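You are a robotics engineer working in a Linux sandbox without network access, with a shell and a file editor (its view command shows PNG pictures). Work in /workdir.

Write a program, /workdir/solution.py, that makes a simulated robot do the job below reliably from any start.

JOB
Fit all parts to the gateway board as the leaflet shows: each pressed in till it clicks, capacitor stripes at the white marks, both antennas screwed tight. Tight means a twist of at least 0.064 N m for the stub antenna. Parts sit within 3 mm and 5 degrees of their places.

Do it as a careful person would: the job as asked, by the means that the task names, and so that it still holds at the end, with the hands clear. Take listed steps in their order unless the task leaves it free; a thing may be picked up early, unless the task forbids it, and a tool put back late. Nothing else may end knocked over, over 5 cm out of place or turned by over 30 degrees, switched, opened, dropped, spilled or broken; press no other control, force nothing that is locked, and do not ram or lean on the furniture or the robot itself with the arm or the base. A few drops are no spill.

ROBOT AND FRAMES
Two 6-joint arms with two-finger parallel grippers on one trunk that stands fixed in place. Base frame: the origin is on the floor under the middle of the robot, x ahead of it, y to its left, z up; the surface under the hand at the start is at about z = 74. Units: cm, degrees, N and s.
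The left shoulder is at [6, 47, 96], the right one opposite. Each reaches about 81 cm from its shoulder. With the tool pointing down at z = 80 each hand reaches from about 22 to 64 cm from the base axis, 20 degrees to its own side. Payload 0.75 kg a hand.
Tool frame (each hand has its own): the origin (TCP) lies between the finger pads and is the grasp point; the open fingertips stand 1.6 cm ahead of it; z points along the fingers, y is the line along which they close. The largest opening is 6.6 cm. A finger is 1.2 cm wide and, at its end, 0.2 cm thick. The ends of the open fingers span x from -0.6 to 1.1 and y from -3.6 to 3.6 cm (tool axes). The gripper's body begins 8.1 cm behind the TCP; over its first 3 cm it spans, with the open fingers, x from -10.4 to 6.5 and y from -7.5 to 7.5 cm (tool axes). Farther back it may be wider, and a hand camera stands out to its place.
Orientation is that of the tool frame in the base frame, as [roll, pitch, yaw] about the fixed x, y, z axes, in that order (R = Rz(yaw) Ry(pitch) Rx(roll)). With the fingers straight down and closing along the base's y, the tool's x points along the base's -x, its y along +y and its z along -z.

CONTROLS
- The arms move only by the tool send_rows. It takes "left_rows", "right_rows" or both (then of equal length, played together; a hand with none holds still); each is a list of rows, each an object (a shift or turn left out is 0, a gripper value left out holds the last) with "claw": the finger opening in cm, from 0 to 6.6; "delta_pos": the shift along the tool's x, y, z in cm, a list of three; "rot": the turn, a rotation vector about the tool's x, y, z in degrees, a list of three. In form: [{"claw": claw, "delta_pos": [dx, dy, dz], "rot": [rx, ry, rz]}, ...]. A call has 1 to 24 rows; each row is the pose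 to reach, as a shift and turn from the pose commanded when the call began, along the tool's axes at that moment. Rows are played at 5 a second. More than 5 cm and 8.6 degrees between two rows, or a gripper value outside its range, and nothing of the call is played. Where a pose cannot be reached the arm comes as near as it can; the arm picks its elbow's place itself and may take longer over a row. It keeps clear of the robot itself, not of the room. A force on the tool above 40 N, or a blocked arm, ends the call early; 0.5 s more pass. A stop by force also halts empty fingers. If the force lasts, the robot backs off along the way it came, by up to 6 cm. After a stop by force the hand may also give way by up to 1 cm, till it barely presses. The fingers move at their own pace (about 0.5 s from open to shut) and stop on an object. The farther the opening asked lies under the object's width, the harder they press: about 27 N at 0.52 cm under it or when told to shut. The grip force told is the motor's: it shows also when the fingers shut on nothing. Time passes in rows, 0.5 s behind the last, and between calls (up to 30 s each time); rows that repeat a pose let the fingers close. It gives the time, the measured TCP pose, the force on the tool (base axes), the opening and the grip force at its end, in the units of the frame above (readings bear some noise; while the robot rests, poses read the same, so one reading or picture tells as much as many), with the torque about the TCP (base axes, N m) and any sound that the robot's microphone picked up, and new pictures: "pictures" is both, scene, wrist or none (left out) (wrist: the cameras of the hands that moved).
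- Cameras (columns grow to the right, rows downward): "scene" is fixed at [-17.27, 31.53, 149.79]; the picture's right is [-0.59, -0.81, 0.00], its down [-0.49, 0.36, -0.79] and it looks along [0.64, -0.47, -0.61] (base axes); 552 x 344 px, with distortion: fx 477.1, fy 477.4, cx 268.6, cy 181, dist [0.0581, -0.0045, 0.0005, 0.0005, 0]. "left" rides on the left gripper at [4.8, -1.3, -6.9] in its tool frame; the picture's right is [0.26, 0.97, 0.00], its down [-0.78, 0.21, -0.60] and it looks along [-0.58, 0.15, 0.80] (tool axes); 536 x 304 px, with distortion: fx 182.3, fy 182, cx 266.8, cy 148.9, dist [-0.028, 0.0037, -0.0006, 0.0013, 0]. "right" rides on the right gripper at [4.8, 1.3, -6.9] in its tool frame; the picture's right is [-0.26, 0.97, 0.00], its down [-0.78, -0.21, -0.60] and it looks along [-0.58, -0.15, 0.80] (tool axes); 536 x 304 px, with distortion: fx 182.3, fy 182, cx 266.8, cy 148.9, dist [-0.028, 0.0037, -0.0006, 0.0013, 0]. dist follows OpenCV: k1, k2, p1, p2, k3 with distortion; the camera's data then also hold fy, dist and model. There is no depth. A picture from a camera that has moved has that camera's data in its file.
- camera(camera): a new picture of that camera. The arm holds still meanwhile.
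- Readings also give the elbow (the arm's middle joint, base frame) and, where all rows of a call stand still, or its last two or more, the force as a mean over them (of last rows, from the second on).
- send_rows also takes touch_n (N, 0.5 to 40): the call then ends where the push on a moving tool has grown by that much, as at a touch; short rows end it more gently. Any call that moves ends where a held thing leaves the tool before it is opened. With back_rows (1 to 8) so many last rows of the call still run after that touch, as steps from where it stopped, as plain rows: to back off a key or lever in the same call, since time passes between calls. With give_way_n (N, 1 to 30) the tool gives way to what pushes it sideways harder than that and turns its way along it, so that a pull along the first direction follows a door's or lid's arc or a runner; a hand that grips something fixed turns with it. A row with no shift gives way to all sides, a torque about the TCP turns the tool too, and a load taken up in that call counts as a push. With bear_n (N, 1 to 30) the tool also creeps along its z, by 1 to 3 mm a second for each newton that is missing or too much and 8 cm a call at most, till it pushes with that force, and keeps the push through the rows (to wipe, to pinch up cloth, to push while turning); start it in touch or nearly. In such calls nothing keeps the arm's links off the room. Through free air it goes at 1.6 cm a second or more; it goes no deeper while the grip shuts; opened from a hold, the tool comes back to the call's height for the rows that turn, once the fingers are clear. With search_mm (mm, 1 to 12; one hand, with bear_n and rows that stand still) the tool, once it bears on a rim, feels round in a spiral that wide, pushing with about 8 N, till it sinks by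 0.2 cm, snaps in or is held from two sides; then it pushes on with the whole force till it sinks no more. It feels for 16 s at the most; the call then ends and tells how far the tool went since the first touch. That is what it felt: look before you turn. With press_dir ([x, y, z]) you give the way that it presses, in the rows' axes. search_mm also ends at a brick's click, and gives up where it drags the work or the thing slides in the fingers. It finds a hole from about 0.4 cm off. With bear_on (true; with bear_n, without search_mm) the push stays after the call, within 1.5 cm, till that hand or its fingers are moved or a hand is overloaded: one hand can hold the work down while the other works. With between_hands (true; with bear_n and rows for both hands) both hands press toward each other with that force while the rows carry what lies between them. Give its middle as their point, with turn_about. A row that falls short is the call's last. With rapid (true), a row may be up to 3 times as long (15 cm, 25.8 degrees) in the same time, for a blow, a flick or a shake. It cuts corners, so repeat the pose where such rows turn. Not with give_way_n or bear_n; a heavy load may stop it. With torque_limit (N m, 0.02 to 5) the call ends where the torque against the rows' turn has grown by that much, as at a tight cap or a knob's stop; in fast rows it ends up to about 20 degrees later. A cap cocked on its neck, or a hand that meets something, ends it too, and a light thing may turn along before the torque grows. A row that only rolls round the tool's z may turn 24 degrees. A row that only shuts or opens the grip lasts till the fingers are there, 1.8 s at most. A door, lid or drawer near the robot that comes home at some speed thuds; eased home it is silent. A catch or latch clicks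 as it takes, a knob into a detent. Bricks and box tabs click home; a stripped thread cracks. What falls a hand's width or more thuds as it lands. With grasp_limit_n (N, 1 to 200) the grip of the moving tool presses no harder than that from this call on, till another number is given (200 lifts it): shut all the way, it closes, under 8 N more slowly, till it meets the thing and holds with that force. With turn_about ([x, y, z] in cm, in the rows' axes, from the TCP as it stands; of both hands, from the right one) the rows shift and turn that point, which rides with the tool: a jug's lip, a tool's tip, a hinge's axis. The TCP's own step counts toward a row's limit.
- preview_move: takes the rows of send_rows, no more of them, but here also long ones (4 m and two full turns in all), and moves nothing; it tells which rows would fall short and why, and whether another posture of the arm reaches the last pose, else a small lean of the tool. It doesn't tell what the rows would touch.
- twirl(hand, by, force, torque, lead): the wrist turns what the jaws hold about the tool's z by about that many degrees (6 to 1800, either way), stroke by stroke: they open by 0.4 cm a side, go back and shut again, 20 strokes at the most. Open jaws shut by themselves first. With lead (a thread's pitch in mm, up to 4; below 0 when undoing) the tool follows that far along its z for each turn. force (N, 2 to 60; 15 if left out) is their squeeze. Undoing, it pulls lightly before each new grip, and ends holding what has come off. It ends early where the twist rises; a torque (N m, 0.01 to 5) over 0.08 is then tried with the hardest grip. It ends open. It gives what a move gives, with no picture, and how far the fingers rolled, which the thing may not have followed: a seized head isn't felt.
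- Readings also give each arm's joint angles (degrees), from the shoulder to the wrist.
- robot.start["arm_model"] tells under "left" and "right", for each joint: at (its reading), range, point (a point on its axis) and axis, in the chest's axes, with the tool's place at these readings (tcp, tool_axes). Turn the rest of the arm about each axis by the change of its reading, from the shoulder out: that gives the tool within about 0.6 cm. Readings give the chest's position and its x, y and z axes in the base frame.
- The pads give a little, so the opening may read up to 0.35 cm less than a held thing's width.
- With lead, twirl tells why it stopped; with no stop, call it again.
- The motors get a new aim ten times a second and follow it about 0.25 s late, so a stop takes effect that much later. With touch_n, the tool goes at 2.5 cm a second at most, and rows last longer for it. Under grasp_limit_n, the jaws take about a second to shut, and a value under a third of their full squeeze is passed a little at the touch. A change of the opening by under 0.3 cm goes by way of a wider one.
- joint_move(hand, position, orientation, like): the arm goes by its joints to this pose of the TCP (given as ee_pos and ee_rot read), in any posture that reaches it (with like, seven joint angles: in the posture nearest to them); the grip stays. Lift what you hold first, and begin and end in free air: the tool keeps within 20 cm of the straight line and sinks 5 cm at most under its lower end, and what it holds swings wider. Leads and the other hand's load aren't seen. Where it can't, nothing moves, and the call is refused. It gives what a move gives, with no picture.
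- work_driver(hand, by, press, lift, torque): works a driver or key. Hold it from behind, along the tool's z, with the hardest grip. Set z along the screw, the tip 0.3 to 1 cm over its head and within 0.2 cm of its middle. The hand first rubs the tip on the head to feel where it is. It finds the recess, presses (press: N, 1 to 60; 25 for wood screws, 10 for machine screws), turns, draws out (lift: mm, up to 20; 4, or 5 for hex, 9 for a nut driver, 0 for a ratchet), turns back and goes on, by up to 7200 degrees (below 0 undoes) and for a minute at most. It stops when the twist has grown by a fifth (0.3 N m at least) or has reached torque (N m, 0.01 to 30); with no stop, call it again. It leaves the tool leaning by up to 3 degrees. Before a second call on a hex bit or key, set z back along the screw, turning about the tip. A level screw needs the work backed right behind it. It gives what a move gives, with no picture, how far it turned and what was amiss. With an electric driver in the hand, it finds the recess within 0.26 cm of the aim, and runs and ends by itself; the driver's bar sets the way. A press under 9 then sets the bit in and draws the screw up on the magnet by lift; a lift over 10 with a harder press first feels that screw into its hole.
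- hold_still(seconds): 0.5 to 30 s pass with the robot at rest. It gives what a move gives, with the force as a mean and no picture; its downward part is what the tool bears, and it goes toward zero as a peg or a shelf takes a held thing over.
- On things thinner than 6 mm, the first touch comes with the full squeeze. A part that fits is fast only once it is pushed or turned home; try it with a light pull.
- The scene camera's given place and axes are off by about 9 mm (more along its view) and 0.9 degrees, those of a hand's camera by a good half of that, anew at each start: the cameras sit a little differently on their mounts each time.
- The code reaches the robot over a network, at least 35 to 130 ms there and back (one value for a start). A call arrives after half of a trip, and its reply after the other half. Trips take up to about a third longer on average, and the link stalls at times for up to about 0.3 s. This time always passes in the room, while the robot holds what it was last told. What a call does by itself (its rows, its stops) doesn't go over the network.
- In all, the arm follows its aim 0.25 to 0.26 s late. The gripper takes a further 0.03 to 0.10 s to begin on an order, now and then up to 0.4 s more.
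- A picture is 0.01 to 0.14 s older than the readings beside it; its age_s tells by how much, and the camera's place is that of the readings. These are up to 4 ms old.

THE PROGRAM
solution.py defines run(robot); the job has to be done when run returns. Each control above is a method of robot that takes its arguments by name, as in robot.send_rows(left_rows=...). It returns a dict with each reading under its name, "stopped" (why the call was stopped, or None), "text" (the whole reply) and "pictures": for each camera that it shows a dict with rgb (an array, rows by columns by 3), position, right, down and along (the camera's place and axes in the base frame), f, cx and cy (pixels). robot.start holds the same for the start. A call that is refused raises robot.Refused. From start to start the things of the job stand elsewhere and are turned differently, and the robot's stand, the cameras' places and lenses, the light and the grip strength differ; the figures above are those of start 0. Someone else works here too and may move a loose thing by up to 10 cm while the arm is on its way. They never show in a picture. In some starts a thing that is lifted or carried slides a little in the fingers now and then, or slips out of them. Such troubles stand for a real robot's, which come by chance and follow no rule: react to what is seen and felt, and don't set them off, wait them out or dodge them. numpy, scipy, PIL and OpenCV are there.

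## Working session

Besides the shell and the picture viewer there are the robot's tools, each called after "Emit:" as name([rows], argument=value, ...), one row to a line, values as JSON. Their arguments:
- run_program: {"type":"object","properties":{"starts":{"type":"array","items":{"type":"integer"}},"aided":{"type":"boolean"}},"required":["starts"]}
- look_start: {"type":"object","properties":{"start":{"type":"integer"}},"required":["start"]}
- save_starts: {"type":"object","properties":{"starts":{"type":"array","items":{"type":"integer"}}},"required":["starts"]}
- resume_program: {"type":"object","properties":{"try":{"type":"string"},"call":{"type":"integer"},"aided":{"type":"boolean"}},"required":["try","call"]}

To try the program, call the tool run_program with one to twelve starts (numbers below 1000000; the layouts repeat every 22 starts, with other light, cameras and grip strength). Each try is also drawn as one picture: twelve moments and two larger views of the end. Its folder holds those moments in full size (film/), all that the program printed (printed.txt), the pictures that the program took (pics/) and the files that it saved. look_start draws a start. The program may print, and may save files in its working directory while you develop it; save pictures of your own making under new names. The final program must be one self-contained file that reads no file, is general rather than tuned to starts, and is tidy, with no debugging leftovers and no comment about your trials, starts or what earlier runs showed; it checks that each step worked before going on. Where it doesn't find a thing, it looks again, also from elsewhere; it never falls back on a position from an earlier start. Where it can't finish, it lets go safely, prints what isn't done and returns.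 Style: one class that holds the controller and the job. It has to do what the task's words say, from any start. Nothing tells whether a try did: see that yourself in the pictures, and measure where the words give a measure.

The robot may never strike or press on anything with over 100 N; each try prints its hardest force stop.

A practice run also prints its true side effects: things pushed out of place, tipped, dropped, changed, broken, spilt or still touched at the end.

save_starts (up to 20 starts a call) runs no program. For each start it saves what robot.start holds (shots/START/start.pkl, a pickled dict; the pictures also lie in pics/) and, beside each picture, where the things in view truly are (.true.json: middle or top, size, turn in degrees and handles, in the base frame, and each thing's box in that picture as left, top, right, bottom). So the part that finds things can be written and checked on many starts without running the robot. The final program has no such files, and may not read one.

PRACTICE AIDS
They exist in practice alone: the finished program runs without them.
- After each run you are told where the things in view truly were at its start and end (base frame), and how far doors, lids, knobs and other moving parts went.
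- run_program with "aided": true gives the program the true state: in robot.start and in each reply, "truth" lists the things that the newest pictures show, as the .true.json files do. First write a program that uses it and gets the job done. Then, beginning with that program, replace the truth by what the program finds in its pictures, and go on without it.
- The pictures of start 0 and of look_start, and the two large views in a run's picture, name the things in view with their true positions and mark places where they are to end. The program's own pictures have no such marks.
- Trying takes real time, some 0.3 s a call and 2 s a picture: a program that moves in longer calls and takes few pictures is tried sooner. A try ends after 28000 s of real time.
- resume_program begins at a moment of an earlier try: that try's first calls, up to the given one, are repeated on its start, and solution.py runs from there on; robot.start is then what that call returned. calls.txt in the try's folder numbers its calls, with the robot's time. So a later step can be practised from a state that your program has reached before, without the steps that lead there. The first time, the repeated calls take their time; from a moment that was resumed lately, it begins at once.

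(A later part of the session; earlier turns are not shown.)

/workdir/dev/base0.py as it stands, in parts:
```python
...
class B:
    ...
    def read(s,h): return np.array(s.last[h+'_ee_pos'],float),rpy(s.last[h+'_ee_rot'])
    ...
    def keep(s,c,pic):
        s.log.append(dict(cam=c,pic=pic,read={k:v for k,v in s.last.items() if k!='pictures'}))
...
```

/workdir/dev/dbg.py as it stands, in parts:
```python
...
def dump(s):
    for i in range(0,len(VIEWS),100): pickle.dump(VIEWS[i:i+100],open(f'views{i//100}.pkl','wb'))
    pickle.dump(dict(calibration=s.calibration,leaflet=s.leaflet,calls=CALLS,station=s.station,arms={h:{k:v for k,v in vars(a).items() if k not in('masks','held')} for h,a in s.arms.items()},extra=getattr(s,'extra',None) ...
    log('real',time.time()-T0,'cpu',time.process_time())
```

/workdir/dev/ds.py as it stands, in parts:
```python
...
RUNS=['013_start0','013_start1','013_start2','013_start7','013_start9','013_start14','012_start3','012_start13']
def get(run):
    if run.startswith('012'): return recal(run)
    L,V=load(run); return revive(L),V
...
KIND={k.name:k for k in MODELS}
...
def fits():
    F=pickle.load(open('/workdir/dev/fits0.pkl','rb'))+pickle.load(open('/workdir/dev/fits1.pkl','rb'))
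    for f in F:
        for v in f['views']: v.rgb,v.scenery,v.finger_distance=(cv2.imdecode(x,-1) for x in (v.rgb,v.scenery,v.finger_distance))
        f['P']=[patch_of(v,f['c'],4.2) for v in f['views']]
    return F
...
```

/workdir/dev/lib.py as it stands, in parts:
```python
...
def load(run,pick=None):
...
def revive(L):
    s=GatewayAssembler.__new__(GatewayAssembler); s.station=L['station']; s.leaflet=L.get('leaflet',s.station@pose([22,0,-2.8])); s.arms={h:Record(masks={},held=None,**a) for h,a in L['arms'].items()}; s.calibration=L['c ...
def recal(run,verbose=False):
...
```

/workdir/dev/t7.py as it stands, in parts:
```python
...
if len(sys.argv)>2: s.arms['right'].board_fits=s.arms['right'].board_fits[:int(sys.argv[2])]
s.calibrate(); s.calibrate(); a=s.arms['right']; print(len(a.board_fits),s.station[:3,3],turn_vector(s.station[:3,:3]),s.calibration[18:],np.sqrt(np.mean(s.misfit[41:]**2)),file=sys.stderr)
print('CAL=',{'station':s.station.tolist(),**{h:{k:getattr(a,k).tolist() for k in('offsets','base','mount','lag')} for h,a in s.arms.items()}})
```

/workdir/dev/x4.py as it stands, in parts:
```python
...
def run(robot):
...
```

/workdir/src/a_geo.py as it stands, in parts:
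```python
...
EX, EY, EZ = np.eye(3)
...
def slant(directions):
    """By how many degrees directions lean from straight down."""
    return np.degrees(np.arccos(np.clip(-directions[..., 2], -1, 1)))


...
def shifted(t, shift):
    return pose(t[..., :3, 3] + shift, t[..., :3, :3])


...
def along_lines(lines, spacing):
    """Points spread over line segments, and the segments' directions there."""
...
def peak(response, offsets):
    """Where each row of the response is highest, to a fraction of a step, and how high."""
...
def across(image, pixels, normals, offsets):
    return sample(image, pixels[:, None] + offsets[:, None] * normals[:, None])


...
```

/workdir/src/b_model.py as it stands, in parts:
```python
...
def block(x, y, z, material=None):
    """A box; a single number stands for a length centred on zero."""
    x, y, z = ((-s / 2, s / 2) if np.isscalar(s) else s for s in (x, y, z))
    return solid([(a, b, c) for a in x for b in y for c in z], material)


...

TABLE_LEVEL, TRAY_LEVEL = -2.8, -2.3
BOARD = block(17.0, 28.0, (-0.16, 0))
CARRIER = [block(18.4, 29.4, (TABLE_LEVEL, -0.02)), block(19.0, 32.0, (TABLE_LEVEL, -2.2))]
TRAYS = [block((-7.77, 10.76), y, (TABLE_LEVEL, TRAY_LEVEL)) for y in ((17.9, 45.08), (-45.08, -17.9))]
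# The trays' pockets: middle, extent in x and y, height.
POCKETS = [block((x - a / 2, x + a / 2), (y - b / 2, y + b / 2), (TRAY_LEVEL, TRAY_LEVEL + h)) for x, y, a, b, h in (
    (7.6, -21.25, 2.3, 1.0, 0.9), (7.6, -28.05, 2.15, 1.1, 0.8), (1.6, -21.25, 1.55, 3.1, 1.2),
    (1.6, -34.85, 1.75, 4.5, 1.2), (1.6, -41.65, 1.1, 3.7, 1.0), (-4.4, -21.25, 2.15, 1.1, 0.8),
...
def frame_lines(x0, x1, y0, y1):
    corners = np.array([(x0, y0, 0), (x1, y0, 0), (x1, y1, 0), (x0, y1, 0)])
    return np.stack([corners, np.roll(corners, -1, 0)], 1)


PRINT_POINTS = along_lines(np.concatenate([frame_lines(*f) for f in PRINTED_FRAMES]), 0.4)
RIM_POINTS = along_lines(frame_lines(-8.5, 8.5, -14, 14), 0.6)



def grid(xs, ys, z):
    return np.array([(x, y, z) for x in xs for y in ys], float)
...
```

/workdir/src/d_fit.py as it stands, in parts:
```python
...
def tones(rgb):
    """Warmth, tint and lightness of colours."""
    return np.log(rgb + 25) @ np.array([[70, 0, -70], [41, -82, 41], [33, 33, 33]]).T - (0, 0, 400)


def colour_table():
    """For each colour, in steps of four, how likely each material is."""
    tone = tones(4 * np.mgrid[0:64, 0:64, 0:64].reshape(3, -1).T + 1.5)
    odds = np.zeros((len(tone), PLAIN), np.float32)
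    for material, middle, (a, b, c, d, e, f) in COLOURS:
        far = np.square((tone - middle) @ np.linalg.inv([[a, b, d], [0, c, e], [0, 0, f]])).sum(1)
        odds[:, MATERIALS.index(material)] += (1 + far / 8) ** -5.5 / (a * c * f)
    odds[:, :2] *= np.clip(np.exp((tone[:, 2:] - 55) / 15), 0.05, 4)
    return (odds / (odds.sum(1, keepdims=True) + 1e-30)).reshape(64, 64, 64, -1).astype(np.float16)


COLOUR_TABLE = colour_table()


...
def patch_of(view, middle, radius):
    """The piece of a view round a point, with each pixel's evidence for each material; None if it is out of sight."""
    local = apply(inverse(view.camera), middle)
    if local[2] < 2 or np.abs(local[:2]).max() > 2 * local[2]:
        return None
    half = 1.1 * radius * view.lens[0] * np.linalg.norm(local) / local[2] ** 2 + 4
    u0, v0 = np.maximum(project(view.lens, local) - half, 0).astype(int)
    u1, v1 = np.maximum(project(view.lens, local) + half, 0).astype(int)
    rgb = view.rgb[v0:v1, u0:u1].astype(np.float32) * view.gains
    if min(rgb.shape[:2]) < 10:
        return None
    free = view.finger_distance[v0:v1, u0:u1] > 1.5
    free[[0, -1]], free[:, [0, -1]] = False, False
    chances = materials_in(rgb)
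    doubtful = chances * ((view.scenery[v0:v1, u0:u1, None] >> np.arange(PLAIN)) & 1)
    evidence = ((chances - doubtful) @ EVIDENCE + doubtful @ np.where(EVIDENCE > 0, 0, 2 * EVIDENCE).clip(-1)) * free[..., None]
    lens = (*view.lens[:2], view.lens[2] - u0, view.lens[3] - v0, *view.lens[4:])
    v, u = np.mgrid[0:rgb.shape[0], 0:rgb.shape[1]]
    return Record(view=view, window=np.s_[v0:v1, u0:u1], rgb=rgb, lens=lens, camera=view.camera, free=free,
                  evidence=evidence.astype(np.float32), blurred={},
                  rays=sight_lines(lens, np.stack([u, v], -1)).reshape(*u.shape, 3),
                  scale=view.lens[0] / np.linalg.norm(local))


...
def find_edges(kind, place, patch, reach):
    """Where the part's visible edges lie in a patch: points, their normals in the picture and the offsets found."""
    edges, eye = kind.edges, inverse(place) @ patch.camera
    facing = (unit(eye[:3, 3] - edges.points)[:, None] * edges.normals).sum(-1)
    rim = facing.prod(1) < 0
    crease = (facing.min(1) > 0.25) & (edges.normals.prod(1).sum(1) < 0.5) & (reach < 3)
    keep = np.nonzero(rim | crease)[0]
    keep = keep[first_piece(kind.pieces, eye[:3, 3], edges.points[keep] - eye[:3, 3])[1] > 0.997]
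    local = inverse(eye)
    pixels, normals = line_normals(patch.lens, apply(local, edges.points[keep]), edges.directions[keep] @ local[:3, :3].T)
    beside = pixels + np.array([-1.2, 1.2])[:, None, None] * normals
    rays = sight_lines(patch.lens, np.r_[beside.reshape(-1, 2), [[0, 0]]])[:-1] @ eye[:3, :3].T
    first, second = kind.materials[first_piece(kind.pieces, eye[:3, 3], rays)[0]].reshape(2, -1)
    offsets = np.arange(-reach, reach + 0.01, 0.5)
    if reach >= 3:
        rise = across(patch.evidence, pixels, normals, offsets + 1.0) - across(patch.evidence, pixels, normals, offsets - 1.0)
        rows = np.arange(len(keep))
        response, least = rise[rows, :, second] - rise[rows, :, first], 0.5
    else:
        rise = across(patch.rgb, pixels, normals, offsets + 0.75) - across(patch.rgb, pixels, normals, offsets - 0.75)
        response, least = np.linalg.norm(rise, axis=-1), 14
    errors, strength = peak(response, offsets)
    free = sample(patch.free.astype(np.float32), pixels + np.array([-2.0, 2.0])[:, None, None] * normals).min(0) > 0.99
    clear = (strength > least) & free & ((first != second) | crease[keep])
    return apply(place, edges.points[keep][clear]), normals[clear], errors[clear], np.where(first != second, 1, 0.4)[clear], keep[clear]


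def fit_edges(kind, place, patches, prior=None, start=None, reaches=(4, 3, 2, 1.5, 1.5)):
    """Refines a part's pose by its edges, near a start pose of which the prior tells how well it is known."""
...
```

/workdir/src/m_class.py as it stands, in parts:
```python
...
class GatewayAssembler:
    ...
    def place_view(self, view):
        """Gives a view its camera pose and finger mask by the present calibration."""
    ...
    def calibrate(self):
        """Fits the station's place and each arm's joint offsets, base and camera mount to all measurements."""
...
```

```bash
cd /workdir; cat dev/dbg.py dev/x4.py dev/ds.py dev/t26.py dev/t27.py dev/t33.py; ls runs; ls -la runs/013_start0 runs/013_start0/* | head -60
```

```text
# ---- development harness
import pickle,time,sys,traceback
np.set_printoptions(precision=2,suppress=True,linewidth=200)
LOGF=open('log.txt','w'); VIEWS=[]; CALLS=[]; T0=time.time()
def log(*a): print(*a,file=LOGF,flush=True)
def extra(text): return ' | '.join(l for l in text.split('\n') if not l.startswith(('left_','right_','chest','clock','left joints','right joints','truth')))[:300]
class Spy:
    def __init__(s,r): s._r=r; s.start=r.start; s.Refused=r.Refused; s.n=0; s.truth=r.start.get('truth')
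    def __getattr__(s,name):
        f=getattr(s._r,name)
        def g(**k):
            r=f(**k); s.n+=1
            if r.get('truth'): s.truth=r['truth']
            CALLS.append((name,k,{a:b for a,b in r.items() if a not in('pictures','truth')}))
            return r
        return g
def hook(A):
    take=A.take; vo=A.view_of
    def t(s,r):
        take(s,r)
        if CALLS:
            n,k,_=CALLS[-1]; h=k.get('hand') or ('left' if 'left_rows' in k else 'right'); a=s.arms[h]; T=s.tool(h)
            if s.station is not None: T=inverse(s.station)@T
            o={x:y for x,y in k.items() if x not in('hand','left_rows','right_rows','position','orientation','like')}
            log(f"  #{len(CALLS)} t{r['clock']} {n[:4]}{len(k.get(h+'_rows',''))} {h[0]}",T[:3,3],'z',T[:3,2],'F',a.force.round(0),'w',a.width,r[h+'_finger_force'],o or '',extra(r['text']))
        return r
    def v(s,h):
        w=vo(s,h); VIEWS.append(dict(n=len(CALLS),hand=h,rgb=cv2.imencode('.png',w.rgb.astype(np.uint8))[1].tobytes(),tool=w.tool,camera=w.camera,lens=w.lens,q=w.q,width=w.width,truth=s.reply.get('truth'),tag=getattr(s,'tag',''))); return w
    A.take=t; A.view_of=v
hook(GatewayAssembler)
def dump(s):
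    for i in range(0,len(VIEWS),100): pickle.dump(VIEWS[i:i+100],open(f'views{i//100}.pkl','wb'))
    pickle.dump(dict(calibration=s.calibration,leaflet=s.leaflet,calls=CALLS,station=s.station,arms={h:{k:v for k,v in vars(a).items() if k not in('masks','held')} for h,a in s.arms.items()},extra=getattr(s,'extra',None)),open('log.pkl','wb'))
    log('real',time.time()-T0,'cpu',time.process_time())
def part_obstacles(s,without):
    o=[placed(rod(2.5,(-2.3,3.6),at=(-4.4,y),sides=8),s.station) for y in (21.25,-34.85) if without is None or np.linalg.norm(apply(s.station,[-4.4,y,0])[:2]-without[:2])>2]
    for t in s.known:
        if without is not None and np.linalg.norm(t['centre']-without)<1: continue
        o.append(placed(rod(max(t['size'])+1,(74,t['foot_top_z'][1]),at=t['centre'][:2],sides=8),np.eye(4)))
    return o
GatewayAssembler.part_obstacles=part_obstacles
def note(s):
    for t in s.robot.truth:
        if 'ant' not in t['name'] and not any(k['name']==t['name'] and np.linalg.norm(np.array(k['centre'])-t['centre'])<.5 for k in s.known): s.known.append(t)
def run(robot):
    s=GatewayAssembler(Spy(robot)); s.known=[]; note(s)
    try:
        s.locate_station(); log('station',s.station[:3,3],s.leaflet[:3,3]); s.tag='cal'
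        s.calibrate_arm('right',[(0,0,1.5),(0,-3,1.5),(0,4,1.5),(0,-8,1.5),(-3,8,1.5),(3,-3,1.5),(-3,0,1.5),(3,8,1.5)]); log(len(s.arms['right'].board_fits),s.station[:3,3],s.calibration[18:],time.process_time())
        s.calibrate_arm('left',[(0,14,1),(0,12,1),(0,10,1),(0,14,1),(2,20,0),(2,30,0)]); log(len(s.arms['left'].board_fits),s.station[:3,3],s.calibration[:18],time.process_time())
        log('misfit',s.misfit[39:].reshape(-1,6)); s.tag='sweep'
        vo=s.view_of
        def v2(h):
            w=vo(h); note(s); return w
        s.view_of=v2
        V=s.sweep(s.bench_spots(),28); log('sweep',len(V),len(s.known),time.process_time())
        todo=[(t['name'],np.array(t['centre'])) for t in s.known]+[('antenna',apply(s.station,[-4.4,y,.6])) for y in (21.25,-34.85)]
        for n,c in sorted(todo,key=lambda t:t[1][1]):
            s.tag=(n,c); seen=[]; hands=HANDS
            for i in range(2):
                def dislike(sights,q):
                    if not seen: return .5*np.abs(slant(sights)-25)
                    return np.maximum(slant(sights)-48,0)-np.minimum(np.degrees(np.arccos(np.clip(sights@seen[0],-1,1))),50)
                try:
                    h,q=s.viewpoint(hands,c,(12.5,14,16,19),dislike,c); v=s.look_from(h,q); seen.append(unit(c-v.camera[:3,3])); hands=[h]
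                except Trouble as e: log('TROUBLE',n,c,e)
    except Exception: log(traceback.format_exc())
    dump(s)
from lib import *
RUNS=['013_start0','013_start1','013_start2','013_start7','013_start9','013_start14','012_start3','012_start13']
def get(run):
    if run.startswith('012'): return recal(run)
    L,V=load(run); return revive(L),V
def crop(v,c,half=3.2,size=260):
    l=apply(inverse(v.camera),c); uv=project(v.lens,l); s=size/(2*half*v.lens[0]/l[2]); o=uv-size/2/s
    M=np.array([[s,0,-(o[0]-.5)*s-.5],[0,s,-(o[1]-.5)*s-.5]])
    return cv2.warpAffine(np.clip(v.rgb,0,255).astype(np.uint8),M,(size,size),flags=cv2.INTER_CUBIC),s,o
NAME={'medium shield can':['medium can'],'small shield can':['small can'],'long shield can':['long can'],'heat sink':['heat sink'],'blade fuse':['red fuse','blue fuse'],'three-way terminal plug':['3-way plug'],'four-way terminal plug':['4-way plug'],'five-way terminal plug':['5-way plug'],'plug-in relay':['relay'],'capacitor':['capacitor'],'radio card':['orange radio card','purple radio card'],'antenna':['antenna']}
KIND={k.name:k for k in MODELS}
def prep(s,V):
    m={'left':[],'right':[]}
    for v in V:
        v.scenery=scenery_of(v,s.station,s.leaflet)
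        c=v.rgb[::4,::4][(v.scenery[::4,::4]==0)&(v.finger_distance[::4,::4]>5)]; c=c[(c[:,2]>1.15*c[:,0])&(c[:,1]>1.05*c[:,0])]
        if len(c)>500: m[v.hand].append(np.median(c,0)/np.median(c[:,1]))
    for v in V: v.gains=(np.array([.85,1,1.12])/np.median(m[v.hand],0)).astype(np.float32); v.rgb=v.rgb.astype(np.uint8)
def draw(p,kind,place,size=260,c=(255,255,0)):
    mid=middle_of(kind,place); v=p.view; half=np.ptp(kind.hull.vertices,axis=0).max()*.8
    im,s,o=crop(v,mid,half,size)
    for b in kind.pieces: wire(im,v.lens,inverse(v.camera)@place,b,s,c,o)
    return im
def fits():
    F=pickle.load(open('/workdir/dev/fits0.pkl','rb'))+pickle.load(open('/workdir/dev/fits1.pkl','rb'))
    for f in F:
        for v in f['views']: v.rgb,v.scenery,v.finger_distance=(cv2.imdecode(x,-1) for x in (v.rgb,v.scenery,v.finger_distance))
        f['P']=[patch_of(v,f['c'],4.2) for v in f['views']]
    return F
def sheet(F,name,size=200):
    ims=[]
    for f in F:
        for p in (f['P']*2)[:2]:
            im=draw(p,KIND[f['kind']],f['place'],size); cv2.putText(im,'%s %.2f'%(f['run'][-2:],f['score']/max(f['most'],.01)),(2,12),0,.45,(255,255,255)); ims.append(im)
    show(ims,8,name)
from ds import *
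import sys
FITS=[]; rng=np.random.default_rng(0)
for r in RUNS[int(sys.argv[1])::2]:
    s,V=get(r); prep(s,V); C=[v for v in V if not isinstance(v.tag,str)]
    for a,b in zip(C[::2],C[1::2]):
        assert a.tag[0]==b.tag[0]
        n,c=a.tag; t0=time.process_time(); P=[p for p in (patch_of(v,c,4.2) for v in (a,b)) if p]
        res=[]
        for kn in NAME[n]:
            k=KIND[kn]; l=apply(inverse(s.station),c); fl=74+.5*(-7.77<l[0]<10.76 and 17.9<abs(l[1])<45.08); A,B=search_part(k,c,fl,P,rng)
            res+=[polish(k,pl,P) for pl in (*A,B[0])]
        f=max(res,key=lambda f:f.score); sc,most,kn,pl=f.score,f.most,f.kind.name,f.place
        for p in P: p.view=Record(rgb=p.view.rgb,lens=p.view.lens,camera=p.view.camera,gains=p.view.gains,finger_distance=p.view.finger_distance,scenery=p.view.scenery)
        FITS.append(dict(run=r,kind=kn,place=pl,score=sc,most=most,c=c,views=[p.view for p in P],t=time.process_time()-t0))
        for v in FITS[-1]['views']:
            m=np.zeros(v.rgb.shape[:2],bool); m[patch_of(v,c,5).window]=True; v.rgb=cv2.imencode('.png',v.rgb*m[...,None])[1]; v.scenery=cv2.imencode('.png',v.scenery)[1]; v.finger_distance=cv2.imencode('.png',np.clip(v.finger_distance,0,255).astype(np.uint8))[1]
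pickle.dump(FITS,open(f'fits{sys.argv[1]}.pkl','wb'))
print(np.mean([f['t'] for f in FITS]))
from ds import *
import sys
F=fits()
for k in KIND: print(k,np.sort([f['score']/max(f['most'],.01) for f in F if f['kind']==k]).round(2))
for n,a in zip('abc',sys.argv[1:]): sheet([f for f in F if a in f['kind']][:20],n)
from ds import *
F=fits(); bad=[]
for r in RUNS:
    L=pickle.load(open(f'../runs/{r}/log.pkl','rb')); T={}
    for d in (L['views'] if 'views' in L else pickle.load(open(f'../runs/{r}/views0.pkl','rb'))):
        for t in d['truth']: T[tuple(t['centre'])]=t
    G=[f for f in F if f['run']==r and tuple(f['c']) in T]; A=np.array([middle_of(KIND[f['kind']],f['place']) for f in G]); B=np.array([f['c'] for f in G])
    res=lambda x:(apply(nudged(pose([50,-20,75]),x)@pose([-50,20,-75]),B)-A).ravel()
    x=least_squares(res,np.zeros(6),loss='cauchy',f_scale=.1).x; e=res(x).reshape(-1,3); print(r,x.round(2),'median err',np.median(np.abs(e),0))
    for f,ee in zip(G,e):
        t=T[tuple(f['c'])]; tilt=slant(-f['place'][:3,2]); R=f['place'][:3,:3]; yaw=np.degrees(np.arctan2(R[1,0],R[0,0])); dy=(yaw-t['yaw']-x[5]+45)%90-45 if t['tilt']<5 else 0
        if np.linalg.norm(ee)>.25 or abs(tilt-t['tilt'])>3 or abs(dy)>2.5: print('   ',f['kind'],ee.round(2),'tilt',tilt.round(),t['tilt'],'dyaw',np.round(dy,1),round(f['score']/f['most'],2)); bad.append(f)
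sheet(bad[:20],'a')
002_start1
003_start1
003_start6
003_start8
004_start1
004_start4
004_start6
004_start8
005_start12
005_start6
005_start8
006_start0
006_start12
006_start13
007_start0
008_start0
009_start0
010_start0
011_start13
011_start3
012_start13
012_start3
013_start0
013_start1
013_start14
013_start2
013_start7
013_start9
-rw-r--r-- 1 agent agent     4611 Jan  1  1970 runs/013_start0/calls.txt
-rw-r--r-- 1 agent agent  1482219 Jan  1  1970 runs/013_start0/film.png
-rw-r--r-- 1 agent agent   470985 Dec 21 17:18 runs/013_start0/log.pkl
-rw-r--r-- 1 agent agent    22478 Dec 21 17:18 runs/013_start0/log.txt
-rw-r--r-- 1 agent agent        0 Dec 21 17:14 runs/013_start0/printed.txt
-rw-r--r-- 1 agent agent    54518 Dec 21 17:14 runs/013_start0/solution.py
-rw-r--r-- 1 agent agent 14401429 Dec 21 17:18 runs/013_start0/views0.pkl

runs/013_start0:
total 16080
drwxr-xr-x  4 agent agent     4096 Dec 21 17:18 .
drwxr-xr-x 30 agent agent     4096 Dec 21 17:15 ..
-rw-r--r--  1 agent agent     4611 Jan  1  1970 calls.txt
drwxr-xr-x  2 agent agent     4096 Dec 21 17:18 film
-rw-r--r--  1 agent agent  1482219 Jan  1  1970 film.png
-rw-r--r--  1 agent agent   470985 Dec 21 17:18 log.pkl
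-rw-r--r--  1 agent agent    22478 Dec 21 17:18 log.txt
drwxr-xr-x  2 agent agent     4096 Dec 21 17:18 pics
-rw-r--r--  1 agent agent        0 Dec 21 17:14 printed.txt
-rw-r--r--  1 agent agent    54518 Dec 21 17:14 solution.py
-rw-r--r--  1 agent agent 14401429 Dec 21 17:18 views0.pkl

runs/013_start0/film:
total 2820
drwxr-xr-x 2 agent agent   4096 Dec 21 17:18 .
drwxr-xr-x 4 agent agent   4096 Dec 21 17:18 ..
-rw-r--r-- 1 agent agent 254590 Jan  1  1970 00_0s.png
-rw-r--r-- 1 agent agent 232696 Jan  1  1970 01_17s.png
-rw-r--r-- 1 agent agent 239913 Jan  1  1970 02_49s.png
-rw-r--r-- 1 agent agent 243416 Jan  1  1970 03_69s.png
-rw-r--r-- 1 agent agent 235223 Jan  1  1970 04_86s.png
-rw-r--r-- 1 agent agent 237196 Jan  1  1970 05_105s.png
-rw-r--r-- 1 agent agent 232113 Jan  1  1970 06_133s.png
-rw-r--r-- 1 agent agent 233287 Jan  1  1970 07_157s.png
-rw-r--r-- 1 agent agent 232220 Jan  1  1970 08_185s.png
-rw-r--r-- 1 agent agent 234068 Jan  1  1970 09_219s.png
-rw-r--r-- 1 agent agent 224837 Jan  1  1970 10_270s.png
-rw-r--r-- 1 agent agent 261145 Jan  1  1970 11_308s.png

runs/013_start0/pics:
total 14888
drwxr-xr-x 2 agent agent   4096 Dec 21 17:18 .
drwxr-xr-x 4 agent agent   4096 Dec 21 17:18 ..
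-rw-r--r-- 1 agent agent    269 Jan  1  1970 000_left.json
-rw-r--r-- 1 agent agent 200214 Jan  1  1970 000_left.png
-rw-r--r-- 1 agent agent    275 Jan  1  1970 000_right.json
-rw-r--r-- 1 agent agent 215460 Jan  1  1970 000_right.png
-rw-r--r-- 1 agent agent    275 Jan  1  1970 000_scene.json
-rw-r--r-- 1 agent agent 266047 Jan  1  1970 000_scene.png
-rw-r--r-- 1 agent agent    275 Jan  1  1970 003_scene.json
-rw-r--r-- 1 agent agent 262455 Jan  1  1970 003_scene.png
-rw-r--r-- 1 agent agent    275 Jan  1  1970 005_right.json
-rw-r--r-- 1 agent agent 243907 Jan  1  1970 005_right.png
-rw-r--r-- 1 agent agent    275 Jan  1  1970 008_right.json
-rw-r--r-- 1 agent agent 225550 Jan  1  1970 008_right.png
-rw-r--r-- 1 agent agent    275 Jan  1  1970 010_right.json
-rw-r--r-- 1 agent agent 246046 Jan  1  1970 010_right.png
-rw-r--r-- 1 agent agent    277 Jan  1  1970 013_right.json
-rw-r--r-- 1 agent agent 245601 Jan  1  1970 013_right.png
-rw-r--r-- 1 agent agent    277 Jan  1  1970 015_right.json
```

```bash
cd /workdir; rm -f dev/D6b.pkl.tmp; cat dev/lib.py; cat dev/phys0.py | head -80; cat dev/tt.py; ls shots | head -30; du -sh runs shots dev
```

```text
import os,glob; os.environ['OPENBLAS_NUM_THREADS']='1'
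exec(''.join(open(f).read() for f in sorted(glob.glob('/workdir/src/[a-y]_*.py'))))
import pickle,json,time
from scipy.optimize import least_squares
np.set_printoptions(precision=3,suppress=True,linewidth=170)
def show(ims,cols,name='a'):
    H=max(i.shape[0] for i in ims);W=max(i.shape[1] for i in ims)
    ims=[cv2.copyMakeBorder(np.ascontiguousarray(i),0,H-i.shape[0],0,W-i.shape[1],0) for i in ims]
    while len(ims)%cols: ims.append(ims[0]*0)
    cv2.imwrite(f'/workdir/v/{name}.png',np.vstack([np.hstack(ims[i:i+cols]) for i in range(0,len(ims),cols)])[...,::-1])
def big(rgb,s): return cv2.resize(np.clip(rgb,0,255).astype(np.uint8),None,fx=s,fy=s,interpolation=cv2.INTER_CUBIC)
def dots(im,uv,s,c=(255,0,0),r=1,o=(0,0)):
    for u in np.reshape(uv,(-1,2)): cv2.circle(im,tuple((((u-o+.5)*s-.5)*16).round().astype(int).tolist()),int(r*16),c,-1,cv2.LINE_AA,4)
def wire(im,lens,T,body,s,c=(255,0,0),o=(0,0),vis=True):
    eye=inverse(T)[:3,3]; f=body.planes[:,:3]@eye+body.planes[:,3]>0
    for (a,b),sd in zip(body.lines,body.sides):
        if vis and not f[sd].any(): continue
        if f[sd].all() and body.planes[sd[0],:3]@body.planes[sd[1],:3]>.9: continue
        P=apply(T,np.linspace(a,b,12)); P=P[(P[:,2]>.5)&(np.abs(P[:,:2]).max(1)<2.5*P[:,2])]
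        if len(P)>1: cv2.polylines(im,[(((project(lens,P)-o+.5)*s-.5)*16).round().astype(np.int32)],False,c,1,cv2.LINE_AA,4)
def load(run,pick=None):
    L=pickle.load(open(f'/workdir/runs/{run}/log.pkl','rb')); V=[]; masks={}
    if 'views' not in L: L['views']=[d for f in sorted(glob.glob(f'/workdir/runs/{run}/views*.pkl')) for d in pickle.load(open(f,'rb'))]
    for d in (L['views'] if pick is None else [L['views'][i] for i in pick]):
        a=L['arms'][d['hand']]; v=Record(**d)
        if isinstance(v.rgb,bytes): v.rgb=cv2.imdecode(np.frombuffer(v.rgb,np.uint8),1)
        v.rgb=v.rgb.astype(np.float32)
        v.tool=(a['base'] if 'base' in a else pose(a['shift']))@forward(v.hand,v.q+a['offsets']); v.camera=v.tool@a['mount']; k=(v.hand,round(v.width,1))
        if k not in masks: masks[k]=finger_distance(v.lens,v.rgb.shape,a['mount'],k[1])
        v.finger_distance=masks[k]; V.append(v)
    return L,V
def orthos(V,z,x0,x1,y0,y1,res,frame=np.eye(4)):
    X,Y=np.meshgrid(np.arange(x1,x0,-1/res),np.arange(y1,y0,-1/res),indexing='ij'); P=apply(frame,np.stack([X,Y,X*0+z],-1)); best=X*0; out=np.zeros(X.shape+(3,))
    for v in V:
        l=apply(inverse(v.camera),P); uv=project(v.lens,l); d=P-v.camera[:3,3]; w=np.abs(d[...,2])/np.linalg.norm(d,axis=-1)**3*in_picture(v.rgb,uv,1)*(l[...,2]>1)*(sample(v.finger_distance,uv)>1)
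        m=w>best; out[m]=sample(v.rgb,uv)[m]; best[m]=w[m]
    return out.clip(0,255).astype(np.uint8)
def revive(L):
    s=GatewayAssembler.__new__(GatewayAssembler); s.station=L['station']; s.leaflet=L.get('leaflet',s.station@pose([22,0,-2.8])); s.arms={h:Record(masks={},held=None,**a) for h,a in L['arms'].items()}; s.calibration=L['calibration']; s.rng=np.random.default_rng(0); return s
def recal(run,verbose=False):
    L,V=load(run); s=revive(L)
    for a in s.arms.values(): a.board_fits=[]
    for v in V:
        if v.tag=='cal':
            s.place_view(v); f=measure_board(v,inverse(s.station)@v.camera,(.3,.3,.3,.7,.7,.7),s.board_blockers(v),s.rng)
            if verbose: print(v.hand,f.found,f.tried,np.sqrt(np.diag(np.linalg.inv(f.information+1e-6*np.eye(6)))))
            if f.found>=50 and f.found>=.6*f.tried: s.arms[v.hand].board_fits.append(Record(q=v.q,camera=f.camera,weight=weight_root(f.information,(.03,)*3+(.08,)*3)))
    s.calibrate()
    for v in V: s.place_view(v)
    return s,V
TRUE0=pose([53.0,-25.0,76.8])
def tilted(yaw,lean): return about(EZ,yaw)@about(EY,-lean)@DOWN
def goto(s,h,T):
    q=s.posture(h,T)
    if q is None: log('skip',h,T[:3,3]); return False
    s.travel(h,q); return True
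def preset(s,d):
    s.station=np.array(d['station'])
    for h in HANDS:
        for k in ('offsets','base','mount','lag'): setattr(s.arms[h],k,np.array(d[h][k]))
def mine(s,p): return apply(s.station@inverse(TRUE0),p)
def tr(s,name,near):
    c=[dict(t,centre=mine(s,t['centre']),yaw=t['yaw']+turn_vector(s.station[:3,:3])[2]) for t in s.robot.truth if t['name']==name]; t=min(c,key=lambda t:np.linalg.norm(np.array(t['centre'][:2])-near[:2])); return t
def inhand(s,h,name):
    T=s.tool(h); t=tr(s,name,T[:3,3]); log('TRUTH',name,'in tool',apply(inverse(T),t['centre']),'in board',apply(inverse(s.station),t['centre']),'yaw',t['yaw'],'tilt',t['tilt']); return t
def lookat(s,h,p,R,dist=12):
    T=pose(np.array(p)-R@(s.arms[h].mount[:3,3]+dist*unit(np.array([-.42,-.11,1]))),R)
    try:
        if goto(s,h,T): return s.look(h)
    except Trouble as e: log('trouble',e)
import json,glob,numpy as np
def truth(s):
    T={}
    for f in glob.glob(f'/workdir/shots/{s}/pics/*.true.json'):
        t=json.load(open(f)); 
        for x in t['things']: T[(x['name'],tuple(x['centre']))]=x
    return list(T.values())
if __name__=='__main__':
    print(json.load(open('/workdir/shots/0/pics/000_scene.true.json')).keys())
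    for s in range(20):
        T=truth(s)
        print(s,len(T),[(t['name'][:4],t['centre'],t['yaw'],t['tilt']) for t in T if 'ant' in t['name']],[(t['tilt'],t['centre'][2],t['foot_top_z']) for t in T if 'capa' in t['name']])
    print({t['name']:t['size'] for s in range(20) for t in truth(s)})
0
1
10
11
12
13
14
15
16
17
18
19
2
3
4
5
6
7
8
9
563M	runs
44M	shots
159M	dev
```

View /workdir/start0/pics/000_scene.png

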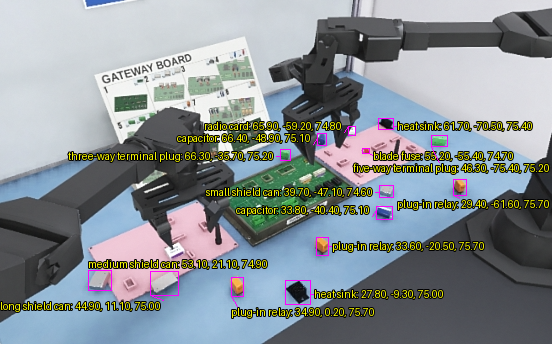

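```bash
cd /workdir; rm -rf runs/00[2-6]* runs/008* runs/009* runs/010* runs/011*; python - <<'E'
import re
p='src/b_model.py'; s=open(p).read()
s=s.replace("TABLE_LEVEL, TRAY_LEVEL = -2.8, -2.3","TABLE_LEVEL, TRAY_LEVEL = -2.6, -2.12")
s=s.replace("block(19.0, 32.0, (TABLE_LEVEL, -2.2))","block(19.0, 32.0, (TABLE_LEVEL, -2.0))")
s=s.replace("TRAYS = [block((-7.77, 10.76), y, (TABLE_LEVEL, TRAY_LEVEL)) for y in ((17.9, 45.08), (-45.08, -17.9))]","TRAYS = [block((-7.62, 10.62), y, (TABLE_LEVEL, TRAY_LEVEL)) for y in ((18.1, 44.9), (-44.9, -18.1))]")
a=s.index("    (7.6, -21.25, 2.3"); b=s.index("WALLS =")
s=s[:a]+"""    (7.5, -21.3, 2.4, 1.0, 0.75), (7.5, -28.1, 2.2, 1.1, 0.65), (1.5, -21.3, 1.6, 3.0, 1.0),
    (1.5, -34.9, 1.75, 4.5, 1.0), (1.5, -41.7, 1.1, 3.75, 0.85), (-4.5, -21.3, 2.2, 1.1, 0.65),
    (-4.5, -41.7, 2.5, 1.9, 0.85), (7.5, 28.1, 1.75, 3.8, 1.0), (1.5, 28.1, 1.1, 3.75, 0.85),
    (1.5, 21.3, 2.5, 1.9, 0.85), (-4.5, 28.1, 2.4, 1.0, 0.75), (-4.5, 41.7, 2.5, 1.9, 0.85))]
"""+s[b:]
s=s.replace("RIM_POINTS = along_lines(frame_lines(-8.5, 8.5, -14, 14), 0.6)\n\n\n\n","RIM_POINTS = along_lines(frame_lines(-8.5, 8.5, -14, 14), 0.6)\n\n\n")
open(p,'w').write(s)
p='dev/ds.py'; s=open(p).read()
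s=s.replace("""    if run.startswith('012'): return recal(run)
    L,V=load(run); return revive(L),V""","""    c=f'/workdir/dev/cal_{run}.pkl'; L,V=load(run); s=revive(L)
    if os.path.exists(c):
        s.station,s.leaflet,A=pickle.load(open(c,'rb'))
        for h in A: s.arms[h].offsets,s.arms[h].base,s.arms[h].mount=A[h]
        for v in V: s.place_view(v)
        return s,V
    s,V=recal(run,dz=-.2); pickle.dump((s.station,s.leaflet,{h:(a.offsets,a.base,a.mount) for h,a in s.arms.items()}),open(c,'wb')); return s,V""")
open(p,'w').write(s)
p='dev/lib.py'; s=open(p).read()
s=s.replace("def recal(run,verbose=False):\n    L,V=load(run); s=revive(L)\n","def recal(run,verbose=False,dz=0):\n    L,V=load(run); s=revive(L); s.station=shifted(s.station,dz*EZ); s.leaflet=shifted(s.leaflet,0*EZ)\n    for a in s.arms.values(): a.base=shifted(a.base,dz*EZ)\n")
s=s.replace("""    s.calibrate()
    for v in V: s.place_view(v)
    return s,V""","""    s.calibrate(); s.calibrate()
    for v in V: s.place_view(v)
    return s,V""")
open(p,'w').write(s)
E
cd dev; cat > t40.py <<'E'
from ds import *
import sys
for r in RUNS[int(sys.argv[1])::2]:
    s,V=get(r); print(r,s.station[:3,3],[len(a.board_fits) for a in s.arms.values()],np.sqrt(np.mean(s.misfit[39:]**2)),s.calibration[[8,26]])
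E
python t40.py 0 & python t40.py 1; wait
```

```text
013_start1 [ 48.013 -30.118  76.6  ] [6, 8] 0.967971167309925 [-0.207 -0.047]
013_start7 [ 47.752 -19.93   76.6  ] [6, 8] 1.1351376599858773 [-0.116 -0.001]
013_start14 [ 48.299 -10.262  76.6  ] [6, 8] 0.7939363780862745 [-0.037 -0.014]
012_start13 [ 52.815 -26.029  76.6  ] [6, 8] 1.31765513581536 [-0.042 -0.161]
013_start0 [ 52.817 -25.6    76.6  ] [5, 8] 0.7420828878518314 [-0.207 -0.208]
013_start2 [ 48.117 -29.746  76.6  ] [6, 8] 1.2070499680221856 [-0.193 -0.088]
013_start9 [ 47.457 -25.585  76.6  ] [6, 8] 0.7955746415475848 [0.102 0.012]
012_start3 [ 47.85  -20.193  76.6  ] [6, 8] 0.7774302836801887 [-0.201  0.082]
```

```bash
cd /workdir; python - <<'E'
p='src/d_fit.py'; s=open(p).read()
s=s.replace("""    if reach >= 3:
        rise = across(patch.evidence, pixels, normals, offsets + 1.0) - across(patch.evidence, pixels, normals, offsets - 1.0)
        rows = np.arange(len(keep))
        response, least = rise[rows, :, second] - rise[rows, :, first], 0.5
    else:
        rise = across(patch.rgb, pixels, normals, offsets + 0.75) - across(patch.rgb, pixels, normals, offsets - 0.75)
        response, least = np.linalg.norm(rise, axis=-1), 14
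    errors, strength = peak(response, offsets)
""","""
    def rise(image, gap):
        return across(image, pixels, normals, offsets + gap) - across(image, pixels, normals, offsets - gap)

    change, rows = rise(patch.evidence, 1.25), np.arange(len(keep))
    agreement = change[rows, :, second] - change[rows, :, first]
    sharpness = np.linalg.norm(rise(patch.tones, 0.75), axis=-1) - np.linalg.norm(rise(patch.tones, 2.25), axis=-1) / 3
    response = np.sqrt(np.maximum(sharpness, 0) / SHARP) * (0.6 + 0.4 * np.clip(agreement, -1, 1))
    errors, strength = peak(response + (reach >= 3) * agreement / 2, offsets)
""")
s=s.replace("(strength > least) & free","(strength > 0.25) & free")
s=s.replace("np.where(first != second, 1, 0.4)[clear], keep[clear]","(np.where(first != second, 1, 0.5) * np.minimum(strength, 1))[clear], keep[clear]")
s=s.replace("rgb=rgb, lens=lens,","rgb=rgb, tones=tones(rgb).astype(np.float32), lens=lens,")
s=s.replace("COLOUR_TABLE = colour_table()","COLOUR_TABLE = colour_table()\nSHARP = 12")
s=s.replace("/ 15), 0.05, 4)","/ 15), 0.25, 4)")
open(p,'w').write(s)
E
cd dev; cat > t41.py <<'E'
from ds import *
import lib,sys
F=fits(); TR={}
for r in RUNS:
    for d in pickle.load(open(f'../runs/{r}/views0.pkl','rb')) if r.startswith('013') else []:
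        for t in d['truth']: TR[r,tuple(t['centre'])]=t
res={}
for f in F:
    t=TR.get((f['run'],tuple(f['c'])))
    if not t or min(t['tilt'],abs(t['tilt']-90))>.6 or f['score']<.4*f['most']: continue
    k=KIND[f['kind']]; P=[p for p in f['P'] if p]
    pl,_=fit_edges(k,f['place'],P)
    up=pl[2,:3]; res.setdefault(k.name.split()[-1],[]).append(np.degrees(np.arccos(np.abs(up).max())) if 'cap' not in k.name else abs(slant(-pl[:3,2])-t['tilt']))
for k,v in res.items(): print(k,len(v),np.percentile(v,[50,80,100]).round(1))
E
python t41.py
```

```text
plug 18 [ 1.8 10.1 43.5]
relay 16 [ 5.5  7.  12.1]
capacitor 9 [1.6 2.2 4.9]
can 13 [1.  1.6 3.4]
sink 10 [ 2.3  7.  20.4]
card 6 [1.  1.4 1.8]
```

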